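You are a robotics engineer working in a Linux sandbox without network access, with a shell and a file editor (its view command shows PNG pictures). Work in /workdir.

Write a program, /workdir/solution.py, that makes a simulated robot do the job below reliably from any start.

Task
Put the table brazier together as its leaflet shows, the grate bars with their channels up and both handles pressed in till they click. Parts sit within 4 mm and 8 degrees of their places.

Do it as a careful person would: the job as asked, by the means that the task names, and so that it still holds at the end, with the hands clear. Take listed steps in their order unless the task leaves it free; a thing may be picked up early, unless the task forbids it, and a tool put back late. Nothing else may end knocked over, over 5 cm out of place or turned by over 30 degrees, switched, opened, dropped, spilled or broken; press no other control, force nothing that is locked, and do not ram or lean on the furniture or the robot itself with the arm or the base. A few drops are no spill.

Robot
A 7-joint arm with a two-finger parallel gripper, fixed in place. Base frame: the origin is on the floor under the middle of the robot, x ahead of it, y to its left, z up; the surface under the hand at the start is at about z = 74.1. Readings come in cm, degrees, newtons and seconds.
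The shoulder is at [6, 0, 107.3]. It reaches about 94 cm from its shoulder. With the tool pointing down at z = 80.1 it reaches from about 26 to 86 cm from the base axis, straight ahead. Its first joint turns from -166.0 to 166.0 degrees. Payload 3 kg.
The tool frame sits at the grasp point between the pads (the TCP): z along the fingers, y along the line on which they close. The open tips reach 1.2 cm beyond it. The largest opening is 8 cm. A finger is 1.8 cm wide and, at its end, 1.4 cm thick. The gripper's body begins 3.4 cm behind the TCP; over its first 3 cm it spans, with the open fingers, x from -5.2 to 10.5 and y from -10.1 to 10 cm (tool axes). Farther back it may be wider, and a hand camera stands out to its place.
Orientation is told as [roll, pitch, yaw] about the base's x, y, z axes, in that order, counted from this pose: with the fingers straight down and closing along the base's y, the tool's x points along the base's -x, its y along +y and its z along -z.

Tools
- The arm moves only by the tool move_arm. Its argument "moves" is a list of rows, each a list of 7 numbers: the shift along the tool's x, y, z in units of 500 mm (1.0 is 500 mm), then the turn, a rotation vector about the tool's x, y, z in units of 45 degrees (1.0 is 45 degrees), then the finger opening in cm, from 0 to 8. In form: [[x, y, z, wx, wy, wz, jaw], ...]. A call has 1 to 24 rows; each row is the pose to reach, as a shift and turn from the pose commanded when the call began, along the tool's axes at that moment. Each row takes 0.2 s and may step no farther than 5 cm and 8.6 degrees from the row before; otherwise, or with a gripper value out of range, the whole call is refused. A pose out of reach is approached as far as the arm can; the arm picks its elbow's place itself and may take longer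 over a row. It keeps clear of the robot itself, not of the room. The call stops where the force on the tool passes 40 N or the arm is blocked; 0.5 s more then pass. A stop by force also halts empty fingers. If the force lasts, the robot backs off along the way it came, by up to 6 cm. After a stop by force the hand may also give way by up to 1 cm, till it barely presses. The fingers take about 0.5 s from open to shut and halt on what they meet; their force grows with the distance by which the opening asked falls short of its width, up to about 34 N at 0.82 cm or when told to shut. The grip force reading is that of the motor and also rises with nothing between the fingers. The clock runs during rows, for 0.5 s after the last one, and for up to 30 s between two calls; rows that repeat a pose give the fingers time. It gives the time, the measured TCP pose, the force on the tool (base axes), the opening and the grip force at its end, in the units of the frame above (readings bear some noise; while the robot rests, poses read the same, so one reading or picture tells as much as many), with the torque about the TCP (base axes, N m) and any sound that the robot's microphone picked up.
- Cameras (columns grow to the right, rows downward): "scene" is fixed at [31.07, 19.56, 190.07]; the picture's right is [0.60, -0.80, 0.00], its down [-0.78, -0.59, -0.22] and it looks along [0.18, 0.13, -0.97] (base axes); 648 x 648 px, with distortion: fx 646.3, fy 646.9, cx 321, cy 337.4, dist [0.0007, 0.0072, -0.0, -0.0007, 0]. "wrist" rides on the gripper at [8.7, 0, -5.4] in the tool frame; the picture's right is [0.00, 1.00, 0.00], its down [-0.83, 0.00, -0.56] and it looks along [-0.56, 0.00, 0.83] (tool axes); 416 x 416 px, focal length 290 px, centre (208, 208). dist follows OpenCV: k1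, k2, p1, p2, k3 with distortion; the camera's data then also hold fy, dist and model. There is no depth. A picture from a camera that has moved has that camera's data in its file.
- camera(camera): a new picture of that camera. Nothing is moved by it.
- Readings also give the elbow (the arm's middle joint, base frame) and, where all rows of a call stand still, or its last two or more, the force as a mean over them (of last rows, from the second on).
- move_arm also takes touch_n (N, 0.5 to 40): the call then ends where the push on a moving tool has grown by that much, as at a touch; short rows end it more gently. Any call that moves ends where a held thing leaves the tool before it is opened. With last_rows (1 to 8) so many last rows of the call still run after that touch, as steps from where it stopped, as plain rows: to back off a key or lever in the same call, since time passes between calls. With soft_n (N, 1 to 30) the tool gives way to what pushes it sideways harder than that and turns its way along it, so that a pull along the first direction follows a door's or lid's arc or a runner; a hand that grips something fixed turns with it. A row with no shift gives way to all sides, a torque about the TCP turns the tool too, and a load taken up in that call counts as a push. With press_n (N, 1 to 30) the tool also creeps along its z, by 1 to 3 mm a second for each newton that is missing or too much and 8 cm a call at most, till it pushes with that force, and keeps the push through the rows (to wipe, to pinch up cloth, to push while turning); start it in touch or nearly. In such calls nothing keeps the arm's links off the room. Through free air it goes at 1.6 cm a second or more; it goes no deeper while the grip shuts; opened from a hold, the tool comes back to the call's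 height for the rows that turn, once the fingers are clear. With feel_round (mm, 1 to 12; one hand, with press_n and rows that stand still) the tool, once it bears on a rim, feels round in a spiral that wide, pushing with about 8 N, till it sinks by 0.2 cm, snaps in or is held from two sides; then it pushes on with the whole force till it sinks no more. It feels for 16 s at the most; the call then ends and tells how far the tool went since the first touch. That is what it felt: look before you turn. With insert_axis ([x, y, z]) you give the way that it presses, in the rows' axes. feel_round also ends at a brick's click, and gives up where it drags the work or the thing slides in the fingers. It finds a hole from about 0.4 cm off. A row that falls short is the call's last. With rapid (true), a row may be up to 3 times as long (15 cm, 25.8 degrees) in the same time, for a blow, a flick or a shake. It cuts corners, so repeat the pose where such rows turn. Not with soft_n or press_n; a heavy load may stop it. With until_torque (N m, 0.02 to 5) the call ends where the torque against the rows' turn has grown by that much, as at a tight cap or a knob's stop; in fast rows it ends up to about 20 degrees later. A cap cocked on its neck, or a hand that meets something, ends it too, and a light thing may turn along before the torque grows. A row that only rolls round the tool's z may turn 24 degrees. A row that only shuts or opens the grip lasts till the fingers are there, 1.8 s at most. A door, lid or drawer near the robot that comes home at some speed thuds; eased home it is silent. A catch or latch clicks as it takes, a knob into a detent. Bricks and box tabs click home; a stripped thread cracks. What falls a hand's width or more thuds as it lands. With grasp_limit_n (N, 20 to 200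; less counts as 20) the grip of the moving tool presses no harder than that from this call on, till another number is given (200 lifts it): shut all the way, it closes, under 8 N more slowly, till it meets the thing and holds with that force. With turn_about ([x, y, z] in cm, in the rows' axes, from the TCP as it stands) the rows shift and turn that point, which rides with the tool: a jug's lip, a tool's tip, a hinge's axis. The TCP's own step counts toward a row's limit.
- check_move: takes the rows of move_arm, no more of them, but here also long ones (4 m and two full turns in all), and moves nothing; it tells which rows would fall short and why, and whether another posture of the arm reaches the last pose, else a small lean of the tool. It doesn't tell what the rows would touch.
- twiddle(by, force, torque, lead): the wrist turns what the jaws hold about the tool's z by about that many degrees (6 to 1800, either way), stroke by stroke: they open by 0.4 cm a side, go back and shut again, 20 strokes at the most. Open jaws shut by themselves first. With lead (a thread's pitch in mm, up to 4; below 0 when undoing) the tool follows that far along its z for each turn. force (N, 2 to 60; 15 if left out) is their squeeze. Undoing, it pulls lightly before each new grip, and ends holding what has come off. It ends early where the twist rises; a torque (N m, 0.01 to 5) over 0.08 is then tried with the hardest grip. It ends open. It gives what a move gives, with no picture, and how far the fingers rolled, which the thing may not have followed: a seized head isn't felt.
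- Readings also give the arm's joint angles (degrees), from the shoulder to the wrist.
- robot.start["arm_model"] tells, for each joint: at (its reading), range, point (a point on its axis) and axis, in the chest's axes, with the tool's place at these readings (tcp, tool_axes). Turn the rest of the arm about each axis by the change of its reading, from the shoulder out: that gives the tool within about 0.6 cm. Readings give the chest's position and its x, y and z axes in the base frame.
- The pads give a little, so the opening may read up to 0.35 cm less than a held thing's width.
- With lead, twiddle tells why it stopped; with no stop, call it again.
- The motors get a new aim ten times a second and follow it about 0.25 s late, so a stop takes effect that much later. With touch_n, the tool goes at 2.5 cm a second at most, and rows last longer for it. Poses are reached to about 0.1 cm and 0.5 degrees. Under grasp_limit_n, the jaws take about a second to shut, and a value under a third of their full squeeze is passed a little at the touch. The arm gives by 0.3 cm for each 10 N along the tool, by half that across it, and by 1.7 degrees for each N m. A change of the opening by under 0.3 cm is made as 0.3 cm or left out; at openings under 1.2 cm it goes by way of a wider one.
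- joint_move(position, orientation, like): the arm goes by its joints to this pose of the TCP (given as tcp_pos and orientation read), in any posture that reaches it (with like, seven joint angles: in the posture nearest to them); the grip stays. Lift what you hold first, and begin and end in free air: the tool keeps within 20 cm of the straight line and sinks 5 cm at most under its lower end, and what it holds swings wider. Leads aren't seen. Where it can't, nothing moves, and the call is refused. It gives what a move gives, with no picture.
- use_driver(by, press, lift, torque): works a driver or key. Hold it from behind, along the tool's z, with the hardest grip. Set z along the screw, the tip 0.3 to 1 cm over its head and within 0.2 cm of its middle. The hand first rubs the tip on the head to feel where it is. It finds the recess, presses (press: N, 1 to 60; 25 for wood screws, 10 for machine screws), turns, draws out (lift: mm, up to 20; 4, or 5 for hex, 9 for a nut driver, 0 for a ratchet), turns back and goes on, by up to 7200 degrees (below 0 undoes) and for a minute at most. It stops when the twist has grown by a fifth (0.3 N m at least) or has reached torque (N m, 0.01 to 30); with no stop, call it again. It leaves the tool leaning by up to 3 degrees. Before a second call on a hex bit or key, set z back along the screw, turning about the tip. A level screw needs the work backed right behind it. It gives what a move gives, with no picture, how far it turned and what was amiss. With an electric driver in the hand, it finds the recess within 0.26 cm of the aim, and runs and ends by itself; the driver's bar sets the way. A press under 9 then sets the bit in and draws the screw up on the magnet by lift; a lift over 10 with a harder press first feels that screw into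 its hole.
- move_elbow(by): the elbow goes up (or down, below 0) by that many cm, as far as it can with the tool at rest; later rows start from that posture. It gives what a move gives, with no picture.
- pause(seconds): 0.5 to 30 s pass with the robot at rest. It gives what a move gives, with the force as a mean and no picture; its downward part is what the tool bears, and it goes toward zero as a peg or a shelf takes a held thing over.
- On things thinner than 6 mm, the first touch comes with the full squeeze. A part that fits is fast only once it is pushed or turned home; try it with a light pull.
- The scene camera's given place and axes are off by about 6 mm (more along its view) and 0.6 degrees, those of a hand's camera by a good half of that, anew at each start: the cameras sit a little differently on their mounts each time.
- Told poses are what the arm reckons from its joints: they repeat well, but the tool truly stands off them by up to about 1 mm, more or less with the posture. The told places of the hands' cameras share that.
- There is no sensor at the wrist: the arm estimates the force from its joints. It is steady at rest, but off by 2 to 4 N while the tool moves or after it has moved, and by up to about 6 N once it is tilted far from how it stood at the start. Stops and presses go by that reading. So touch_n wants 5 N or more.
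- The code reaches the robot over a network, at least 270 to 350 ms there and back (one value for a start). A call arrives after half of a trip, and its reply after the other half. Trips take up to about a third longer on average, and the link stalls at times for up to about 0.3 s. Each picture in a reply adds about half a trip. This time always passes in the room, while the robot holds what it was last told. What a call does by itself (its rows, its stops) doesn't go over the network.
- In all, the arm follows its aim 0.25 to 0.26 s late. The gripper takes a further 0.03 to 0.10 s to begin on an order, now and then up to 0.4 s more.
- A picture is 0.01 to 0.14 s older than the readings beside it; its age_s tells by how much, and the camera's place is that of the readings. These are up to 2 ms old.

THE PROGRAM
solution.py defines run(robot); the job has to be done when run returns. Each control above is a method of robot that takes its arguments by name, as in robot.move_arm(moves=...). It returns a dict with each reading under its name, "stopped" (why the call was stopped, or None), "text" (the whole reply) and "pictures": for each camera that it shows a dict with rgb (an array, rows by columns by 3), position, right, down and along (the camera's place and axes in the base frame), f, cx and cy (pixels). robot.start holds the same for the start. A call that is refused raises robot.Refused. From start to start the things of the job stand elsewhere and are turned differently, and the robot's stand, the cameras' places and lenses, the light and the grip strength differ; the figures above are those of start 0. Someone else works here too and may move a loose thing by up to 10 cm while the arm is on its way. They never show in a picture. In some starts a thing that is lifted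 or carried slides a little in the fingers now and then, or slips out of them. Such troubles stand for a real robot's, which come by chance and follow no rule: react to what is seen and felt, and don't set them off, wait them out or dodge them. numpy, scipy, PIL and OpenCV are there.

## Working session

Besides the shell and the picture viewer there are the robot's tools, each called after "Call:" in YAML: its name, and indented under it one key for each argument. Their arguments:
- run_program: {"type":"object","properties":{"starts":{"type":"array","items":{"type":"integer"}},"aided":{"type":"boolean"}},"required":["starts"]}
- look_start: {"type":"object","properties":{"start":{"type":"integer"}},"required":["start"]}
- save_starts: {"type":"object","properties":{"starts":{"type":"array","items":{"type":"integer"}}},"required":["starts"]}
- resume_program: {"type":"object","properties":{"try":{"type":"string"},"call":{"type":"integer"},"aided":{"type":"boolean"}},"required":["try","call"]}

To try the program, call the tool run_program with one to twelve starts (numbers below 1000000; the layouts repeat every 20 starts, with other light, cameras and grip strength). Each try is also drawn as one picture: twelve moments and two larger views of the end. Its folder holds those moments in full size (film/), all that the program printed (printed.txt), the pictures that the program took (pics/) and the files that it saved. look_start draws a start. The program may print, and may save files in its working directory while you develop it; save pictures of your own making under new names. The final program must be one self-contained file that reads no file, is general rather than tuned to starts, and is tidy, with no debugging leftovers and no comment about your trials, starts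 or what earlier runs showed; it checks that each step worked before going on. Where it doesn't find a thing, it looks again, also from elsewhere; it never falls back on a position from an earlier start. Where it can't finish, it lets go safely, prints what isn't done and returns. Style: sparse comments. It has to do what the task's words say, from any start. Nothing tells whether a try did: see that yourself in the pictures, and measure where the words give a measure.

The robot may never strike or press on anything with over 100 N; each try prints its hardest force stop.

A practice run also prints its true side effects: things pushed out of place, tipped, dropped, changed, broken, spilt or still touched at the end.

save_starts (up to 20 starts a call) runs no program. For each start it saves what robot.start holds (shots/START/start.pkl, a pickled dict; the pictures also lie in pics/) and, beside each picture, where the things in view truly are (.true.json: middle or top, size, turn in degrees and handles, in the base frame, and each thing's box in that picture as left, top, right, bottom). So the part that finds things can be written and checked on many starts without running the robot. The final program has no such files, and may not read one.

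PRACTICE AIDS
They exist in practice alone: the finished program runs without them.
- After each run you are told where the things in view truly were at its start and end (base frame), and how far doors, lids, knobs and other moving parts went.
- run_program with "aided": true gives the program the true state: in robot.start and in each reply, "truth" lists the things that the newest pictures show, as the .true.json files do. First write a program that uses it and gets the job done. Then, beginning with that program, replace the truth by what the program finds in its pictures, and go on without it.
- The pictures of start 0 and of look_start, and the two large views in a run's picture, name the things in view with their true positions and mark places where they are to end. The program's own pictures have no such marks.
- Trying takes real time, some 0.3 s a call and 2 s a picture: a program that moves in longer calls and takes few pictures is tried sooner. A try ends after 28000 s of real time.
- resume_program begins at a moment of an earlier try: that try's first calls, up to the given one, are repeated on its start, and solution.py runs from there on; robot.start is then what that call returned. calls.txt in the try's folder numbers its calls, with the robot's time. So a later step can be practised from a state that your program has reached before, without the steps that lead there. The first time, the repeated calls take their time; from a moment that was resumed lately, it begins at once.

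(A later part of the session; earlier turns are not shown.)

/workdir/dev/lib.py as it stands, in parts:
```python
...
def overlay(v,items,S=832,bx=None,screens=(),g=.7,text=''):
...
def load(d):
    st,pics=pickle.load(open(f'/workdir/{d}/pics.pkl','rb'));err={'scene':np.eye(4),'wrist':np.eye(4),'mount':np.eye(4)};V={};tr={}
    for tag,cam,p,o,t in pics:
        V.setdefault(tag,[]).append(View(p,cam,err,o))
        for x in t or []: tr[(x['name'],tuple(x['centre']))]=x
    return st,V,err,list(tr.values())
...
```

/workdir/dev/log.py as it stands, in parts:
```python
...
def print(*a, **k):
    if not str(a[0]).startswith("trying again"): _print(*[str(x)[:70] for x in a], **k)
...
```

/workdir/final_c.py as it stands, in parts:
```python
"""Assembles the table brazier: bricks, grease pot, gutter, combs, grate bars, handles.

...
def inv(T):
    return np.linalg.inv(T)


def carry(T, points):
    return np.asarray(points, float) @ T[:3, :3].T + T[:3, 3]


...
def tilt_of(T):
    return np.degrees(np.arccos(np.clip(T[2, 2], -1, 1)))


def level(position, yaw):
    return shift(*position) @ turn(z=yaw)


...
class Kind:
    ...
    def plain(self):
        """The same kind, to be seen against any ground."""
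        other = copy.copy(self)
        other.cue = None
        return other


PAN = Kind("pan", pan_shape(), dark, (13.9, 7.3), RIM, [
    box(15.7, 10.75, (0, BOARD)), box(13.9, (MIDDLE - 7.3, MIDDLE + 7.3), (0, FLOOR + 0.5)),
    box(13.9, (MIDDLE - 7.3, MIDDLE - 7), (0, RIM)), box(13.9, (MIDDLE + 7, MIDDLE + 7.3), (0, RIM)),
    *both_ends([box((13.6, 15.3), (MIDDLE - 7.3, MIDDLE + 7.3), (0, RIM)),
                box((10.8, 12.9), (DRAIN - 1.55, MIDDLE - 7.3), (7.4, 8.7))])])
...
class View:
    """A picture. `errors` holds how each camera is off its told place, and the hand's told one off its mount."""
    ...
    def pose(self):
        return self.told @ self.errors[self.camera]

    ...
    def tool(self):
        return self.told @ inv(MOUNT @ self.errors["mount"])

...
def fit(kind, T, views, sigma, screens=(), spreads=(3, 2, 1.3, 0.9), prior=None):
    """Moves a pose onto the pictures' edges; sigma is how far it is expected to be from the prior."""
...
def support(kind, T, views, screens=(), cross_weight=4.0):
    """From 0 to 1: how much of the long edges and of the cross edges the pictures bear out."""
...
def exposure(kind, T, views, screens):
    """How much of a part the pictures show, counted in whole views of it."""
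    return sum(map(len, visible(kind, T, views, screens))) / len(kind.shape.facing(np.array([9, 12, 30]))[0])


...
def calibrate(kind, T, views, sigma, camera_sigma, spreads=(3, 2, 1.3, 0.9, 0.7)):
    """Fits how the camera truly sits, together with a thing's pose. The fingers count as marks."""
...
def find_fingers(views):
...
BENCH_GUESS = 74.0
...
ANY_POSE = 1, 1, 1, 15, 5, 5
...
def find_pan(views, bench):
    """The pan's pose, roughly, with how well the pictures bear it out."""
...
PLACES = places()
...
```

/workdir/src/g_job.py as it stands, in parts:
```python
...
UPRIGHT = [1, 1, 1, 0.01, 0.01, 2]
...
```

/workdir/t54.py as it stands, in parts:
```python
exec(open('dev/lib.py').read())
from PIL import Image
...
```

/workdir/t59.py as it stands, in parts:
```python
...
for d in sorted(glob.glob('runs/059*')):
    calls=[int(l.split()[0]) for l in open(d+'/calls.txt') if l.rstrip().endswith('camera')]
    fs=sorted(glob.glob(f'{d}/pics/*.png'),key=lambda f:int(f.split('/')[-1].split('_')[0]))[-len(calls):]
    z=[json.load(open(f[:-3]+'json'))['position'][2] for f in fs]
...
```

```bash
cd /workdir && cat > t63.py <<'EOF'
exec(open('dev/lib.py').read())
from PIL import Image
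def log(*a): pass
for d in sorted(glob.glob('runs/06[01]*'))[int(sys.argv[1])::2]:
    calls=[int(l.split()[0]) for l in open(d+'/calls.txt') if l.rstrip().endswith('camera')]
    fs=sorted(glob.glob(f'{d}/pics/*.png'),key=lambda f:int(f.split('/')[-1].split('_')[0]))[-len(calls):]
    err=dict.fromkeys(('scene','wrist','mount'),np.eye(4))
    def V(i):
        p=json.load(open(fs[i][:-3]+'json'));p['rgb']=np.array(Image.open(fs[i]).convert('RGB'));return View(p,'wrist',err,7.99)
    wide=[V(i) for i in (1,2,3)];find_fingers(wide);q,pan=find_pan(wide,BENCH_GUESS)
    close=sorted([V(i) for i in range(4,17)],key=lambda v:-exposure(PAN,pan,[v],()))[:5]
    pan=calibrate(PAN,fit(PAN,pan,wide+close,UPRIGHT,spreads=(5,3)),wide+close,UPRIGHT,[.5]*6)
    P=np.array([carry(inv(pan),json.load(open(f[:-3]+'json'))['position']) for f in fs])
    pairs=[i for i in range(17,len(P)-1) if abs(np.linalg.norm(P[i]-P[i+1])-7)<.5 and abs(P[i,2]-P[i+1,2])<.4]
    line=d[5:];ims=[]
    byname={p.name:p for p in PLACES}
    for name in ('firebrick 4','grease pot','handle 1','handle 2'):
        pl=byname[name];best=None
        for i in pairs:
            vs=[V(i),V(i+1)];c=carry(inv(pan),(vs[0].tool[:3,3]+vs[1].tool[:3,3])/2)
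            if np.linalg.norm(c-pl.pose[:3,3]-[0,0,pl.kind.height+6.5])<2.5: best=vs
        if not best: line+=' ?'+name;continue
        there=PLACES[:PLACES.index(pl)+1]
        T=fit(PAN,pan,best,[.1,.1,.001,.001,.001,.2],[(p.kind.shape,pan@p.pose) for p in there])
        sc=[(PAN.shape,T)]+[(p.kind.shape,T@p.pose) for p in there[:-1]]
        S=fit(pl.kind.plain(),T@pl.pose,best,ANY_POSE,sc);e=carry(S,pl.kind.middle)-carry(T@pl.pose,pl.kind.middle)
        line+=' | %s xy %.2f z %+.2f tilt %.1f q %.2f'%(name[-7:],np.hypot(*e[:2]),e[2],tilt_of(S),support(pl.kind.plain(),S,best,sc))
        if name!='firebrick 4': ims.append(overlay(best[0],[],208,text=d[14:] if not ims else ''))
    print(line);cv2.imwrite(f'v/end_{d[5:]}.png',np.hstack(ims)[...,::-1])
EOF
export OMP_NUM_THREADS=1; (python3 t63.py 0 & python3 t63.py 1; wait) | sort; python3 - <<'EOF'
import cv2,glob,numpy as np
I=[cv2.imread(f) for f in sorted(glob.glob('/workdir/v/end_06*.png'))]
cv2.imwrite('/workdir/v/a.png',np.vstack([np.hstack(I[i:i+2]) for i in range(0,16,2)]))
F=[cv2.imread(sorted(glob.glob(d+'/film/*'))[-1]) for d in sorted(glob.glob('/workdir/runs/06[01]*'))];print(F[0].shape)
F=[cv2.resize((255*(f/255)**.75).astype(np.uint8)[60:-60,60:-60],(400,400),interpolation=cv2.INTER_AREA) for f in F]
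cv2.imwrite('/workdir/v/b.png',np.vstack([np.hstack(F[i:i+4]) for i in range(0,16,4)]))
EOF
```

```text
060_start18953 | brick 4 xy 0.03 z +0.01 tilt 0.4 q 0.91 | ase pot xy 0.01 z +0.05 tilt 0.7 q 0.87 | andle 1 xy 0.02 z +0.01 tilt 0.2 q 0.81 | andle 2 xy 0.03 z +0.04 tilt 0.5 q 0.82
060_start264614 | brick 4 xy 0.06 z -0.03 tilt 0.7 q 0.91 | ase pot xy 0.03 z +0.11 tilt 0.1 q 0.86 ?handle 1 | andle 2 xy 0.01 z -0.03 tilt 0.3 q 0.82
060_start310 | brick 4 xy 0.07 z -0.03 tilt 0.5 q 0.94 | ase pot xy 0.06 z +0.05 tilt 0.5 q 0.91 | andle 1 xy 0.00 z -0.05 tilt 0.0 q 0.87 | andle 2 xy 0.01 z -0.01 tilt 0.1 q 0.85
060_start3335 | brick 4 xy 0.05 z -0.01 tilt 0.7 q 0.91 | ase pot xy 0.05 z +0.09 tilt 0.3 q 0.87 | andle 1 xy 0.01 z +0.00 tilt 0.3 q 0.81 | andle 2 xy 0.01 z +0.00 tilt 0.2 q 0.84
060_start455131 | brick 4 xy 0.09 z +0.02 tilt 0.7 q 0.90 | ase pot xy 0.10 z +0.11 tilt 0.4 q 0.85 | andle 1 xy 0.01 z -0.02 tilt 0.2 q 0.81 | andle 2 xy 0.02 z +0.05 tilt 0.5 q 0.77
060_start6408 | brick 4 xy 0.04 z +0.02 tilt 0.8 q 0.90 | ase pot xy 0.07 z +0.12 tilt 0.1 q 0.84 | andle 1 xy 0.02 z +0.01 tilt 0.1 q 0.78 | andle 2 xy 0.03 z -0.01 tilt 0.2 q 0.74
060_start7772 | brick 4 xy 0.07 z -0.01 tilt 0.2 q 0.93 | ase pot xy 0.04 z +0.02 tilt 0.7 q 0.89 | andle 1 xy 0.00 z -0.03 tilt 0.0 q 0.82 | andle 2 xy 0.01 z -0.01 tilt 0.1 q 0.82
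060_start92729 | brick 4 xy 0.06 z +0.02 tilt 0.0 q 0.91 | ase pot xy 0.07 z +0.06 tilt 0.3 q 0.90 | andle 1 xy 0.00 z -0.04 tilt 0.1 q 0.85 | andle 2 xy 0.01 z +0.01 tilt 0.3 q 0.83
061_start135741 | brick 4 xy 0.05 z +0.00 tilt 0.6 q 0.87 | ase pot xy 0.01 z +0.09 tilt 0.3 q 0.85 ?handle 1 | andle 2 xy 0.02 z +0.02 tilt 0.1 q 0.76
061_start2962 | brick 4 xy 0.05 z +0.02 tilt 0.1 q 0.90 | ase pot xy 0.05 z +0.06 tilt 0.4 q 0.86 | andle 1 xy 0.03 z -0.05 tilt 0.1 q 0.82 | andle 2 xy 0.01 z -0.04 tilt 0.1 q 0.83
061_start4279 | brick 4 xy 0.05 z +0.02 tilt 0.5 q 0.92 | ase pot xy 0.04 z +0.09 tilt 0.1 q 0.86 | andle 1 xy 0.01 z +0.02 tilt 0.4 q 0.81 | andle 2 xy 0.01 z -0.05 tilt 0.3 q 0.81
061_start51436 | brick 4 xy 0.04 z +0.05 tilt 0.5 q 0.81 | ase pot xy 0.04 z +0.08 tilt 0.5 q 0.79 | andle 1 xy 0.01 z +0.02 tilt 0.2 q 0.74 | andle 2 xy 0.00 z -0.02 tilt 0.3 q 0.72
061_start67320 | brick 4 xy 0.09 z -0.05 tilt 0.4 q 0.92 | ase pot xy 0.09 z +0.06 tilt 0.4 q 0.89 | andle 1 xy 0.02 z +0.02 tilt 0.1 q 0.87 | andle 2 xy 0.01 z +0.00 tilt 0.1 q 0.85
061_start740083 | brick 4 xy 0.06 z +0.03 tilt 0.6 q 0.91 | ase pot xy 0.03 z +0.07 tilt 0.5 q 0.85 | andle 1 xy 0.02 z -0.04 tilt 0.4 q 0.81 | andle 2 xy 0.05 z +0.08 tilt 0.5 q 0.80
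061_start8817 | brick 4 xy 0.09 z +0.00 tilt 0.1 q 0.92 | ase pot xy 0.03 z +0.08 tilt 0.3 q 0.89 | andle 1 xy 0.01 z +0.00 tilt 0.1 q 0.84 | andle 2 xy 0.01 z +0.02 tilt 0.1 q 0.84
061_start902758 | brick 4 xy 0.04 z +0.00 tilt 0.2 q 0.92 | ase pot xy 0.09 z +0.11 tilt 0.4 q 0.90 | andle 1 xy 0.03 z -0.00 tilt 0.1 q 0.87 | andle 2 xy 0.01 z +0.01 tilt 0.2 q 0.88Traceback (most recent call last):
  File "<stdin>", line 3, in <module>
    return _nx.concatenate(arrs, 0, dtype=dtype, casting=casting)
           ~~~~~~~~~~~~~~~^^^^^^^^^^^^^^^^^^^^^^^^^^^^^^^^^^^^^^^
ValueError: all the input array dimensions except for the concatenation axis must match exactly, but along dimension 1, the array at index 0 has size 1040 and the array at index 1 has size 1248
```

View /workdir/v/a.png

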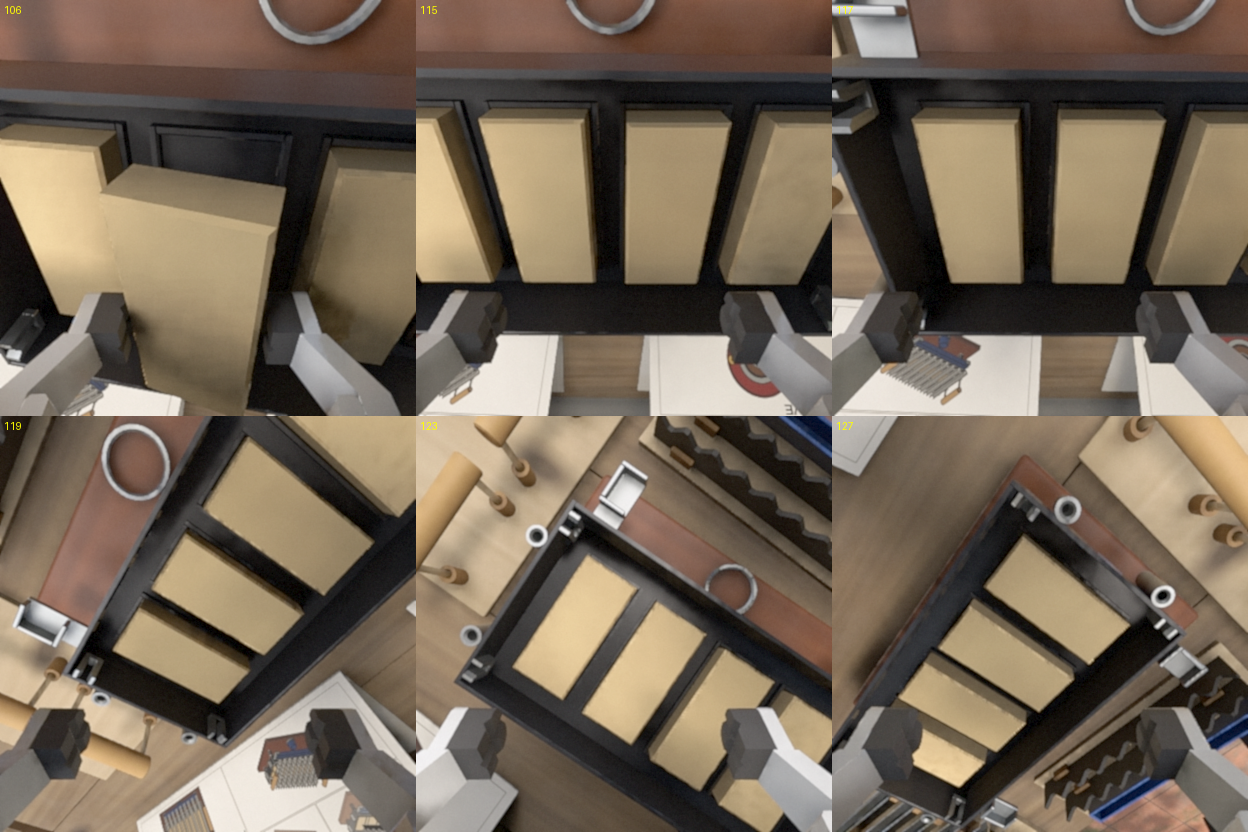

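View /workdir/v/b.png

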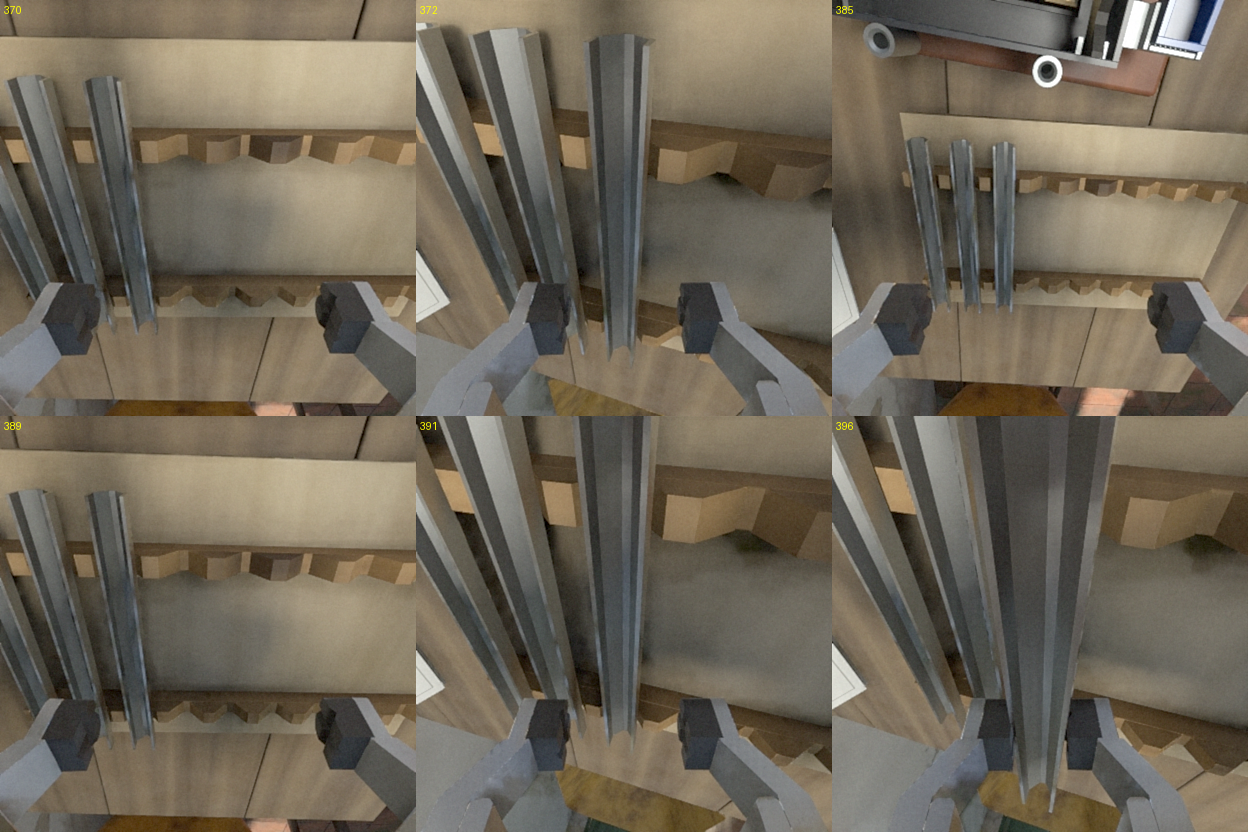

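```bash
cd /workdir && sed -i 's/abs(np.linalg.norm(P\[i\]-P\[i+1\])-7)<.5 and abs(P\[i,2\]-P\[i+1,2\])<.4/3<np.linalg.norm(P[i]-P[i+1])<8 and abs(P[i,2]-P[i+1,2])<.4/; s/+6.5\])<2.5/+6.5])<(5 if pl.kind is HANDLE else 2.5)/' t63.py && export OMP_NUM_THREADS=1; (python3 t63.py 0 & python3 t63.py 1; wait) | sort | grep '264614\|135741\|?'; python3 - <<'EOF'
import cv2,glob,numpy as np
I=[cv2.imread(f) for f in sorted(glob.glob('/workdir/v/end_06*.png'))]
cv2.imwrite('/workdir/v/a.png',np.vstack([np.hstack(I[i:i+2]) for i in range(0,16,2)]))
F=[cv2.imread(sorted(glob.glob(d+'/film/*'))[-1]) for d in sorted(glob.glob('/workdir/runs/06[01]*'))];print(F[0].shape)
F=[cv2.resize((255*(f/255)**.75).astype(np.uint8),(360,360),interpolation=cv2.INTER_AREA) for f in F]
cv2.imwrite('/workdir/v/b.png',np.vstack([np.hstack(F[i:i+4]) for i in range(0,16,4)]))
EOF
```

```text
060_start264614 | brick 4 xy 0.06 z -0.03 tilt 0.7 q 0.91 | ase pot xy 0.03 z +0.11 tilt 0.1 q 0.86 | andle 1 xy 0.02 z +0.00 tilt 0.0 q 0.83 | andle 2 xy 0.01 z -0.03 tilt 0.3 q 0.82
061_start135741 | brick 4 xy 0.05 z +0.00 tilt 0.6 q 0.87 | ase pot xy 0.01 z +0.09 tilt 0.3 q 0.85 | andle 1 xy 0.04 z +0.06 tilt 0.3 q 0.77 | andle 2 xy 0.02 z +0.02 tilt 0.1 q 0.76
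(400, 640, 3)
```

View /workdir/v/a.png

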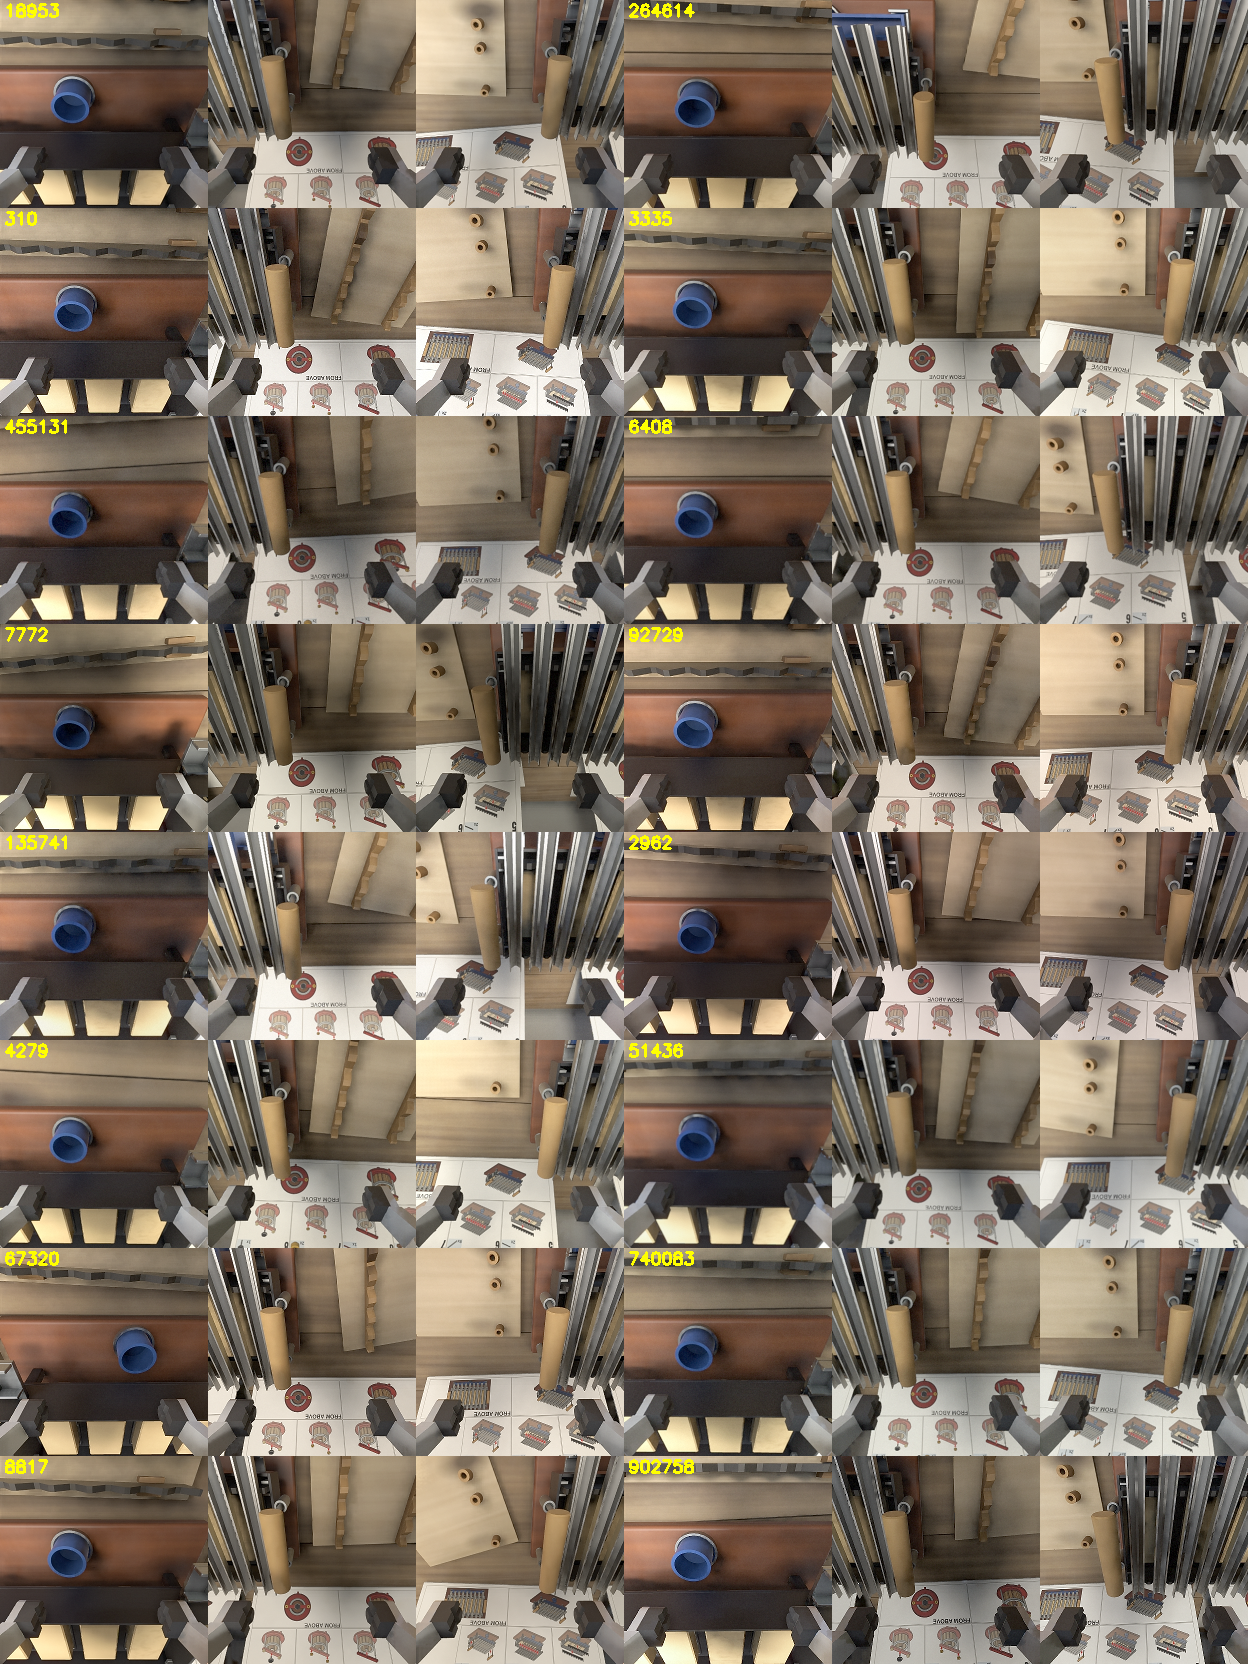

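View /workdir/v/b.png

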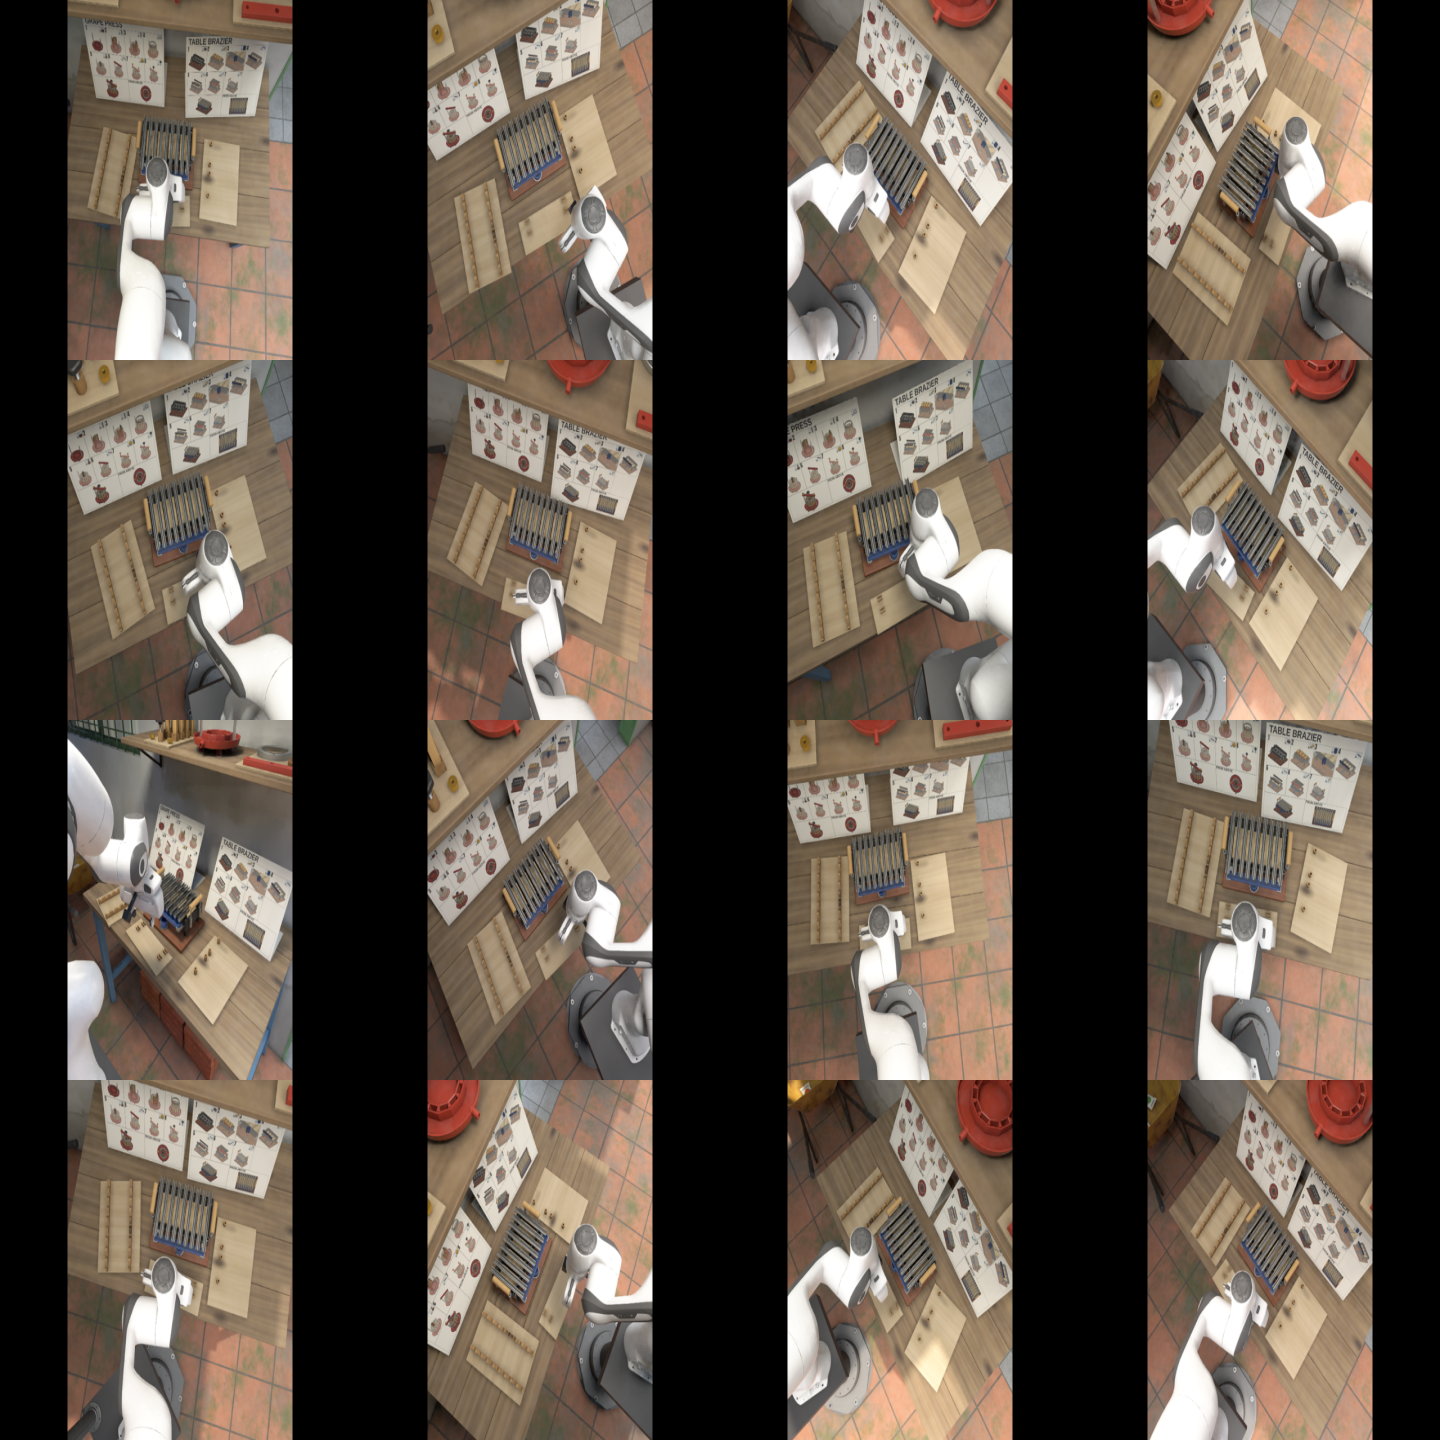

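```bash
cd /workdir && cmp solution.py final_c.py && echo same && sed -n 1,22p solution.py && grep -n '#' solution.py | cut -c1-150 && grep -n -i 'start [0-9]\|trial\|earlier run\|debug' solution.py; cat runs/06[01]*/printed.txt | sort | uniq -c
```

```text
same
"""Assembles the table brazier: bricks, grease pot, gutter, combs, grate bars, handles.

Every part is found by fitting the edges of a solid model to the pictures.
Lengths are in cm, angles in degrees, poses are 4x4 matrices in the base frame.
"""
import collections
import contextlib
import copy
import itertools

import cv2
import numpy as np
from scipy.ndimage import grey_erosion, grey_opening
from scipy.spatial import ConvexHull
from scipy.spatial.transform import Rotation

UP = np.array([0.0, 0.0, 1.0])


# ---------------------------------------------------------------- poses

def shift(x=0.0, y=0.0, z=0.0):
20:# ---------------------------------------------------------------- poses
78:# ---------------------------------------------------------------- solid models
191:# ---------------------------------------------------------------- the kit
192:# The pan's frame: on the bench under the middle of its board, x to the right, y to the back.
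193:# A part's frame: the middle of its foot, x along its length.
273:        self.repeats = repeats  # shifts along its length after which it looks much the same
307:# What parts stand in on their trays, in the part's frame, and how high over the bench if not on the tray.
323:# ---------------------------------------------------------------- pictures
656:# ---------------------------------------------------------------- finding things
862:# ---------------------------------------------------------------- the arm
946:        # Joint friction leaves small misses; making up for more than half of one overshoots.
1020:# ---------------------------------------------------------------- planning
1022:CEILING = 22.0  # the highest TCP over the bench that keeps the wrist under the shelf
1103:# How far from upright a part may be let go and still right itself.
1107:# Where a tray is drawn, seen from its farthest stand (nearer, outward, up): the rack by a rail, others by their top.
1111:# Spots on the pan where a flat comb overhangs, so that a finger gets under it.
1201:        self.set_back = 0.0  # how far the pan has been pushed back for the moment
1552:# ---------------------------------------------------------------- the job
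1554:# Camera stations in the pan's frame: target, heading, slant and distance.
1570:    # -- moving
1623:    # -- looking
1666:    # -- keeping track of things
1700:        # The bars come before the bricks, since the gaps in their rack have much the same outline.
1848:    # -- taking
2037:    # -- putting
2068:        if arm.opening > 3:  # from a full squeeze the jaws spring open too far
2122:    # -- the whole
     16 the brazier is assembled
      1 trying again: the fingers did not get round the firebrick
      2 trying again: the grease pot is not where it was
      6 trying again: the part slipped out of the fingers
```

```bash
cd /workdir && cmp solution.py final_c.py && echo same && python3 -m py_compile solution.py && echo compiles && wc -l solution.py
```

```text
same
compiles
2200 solution.py
```

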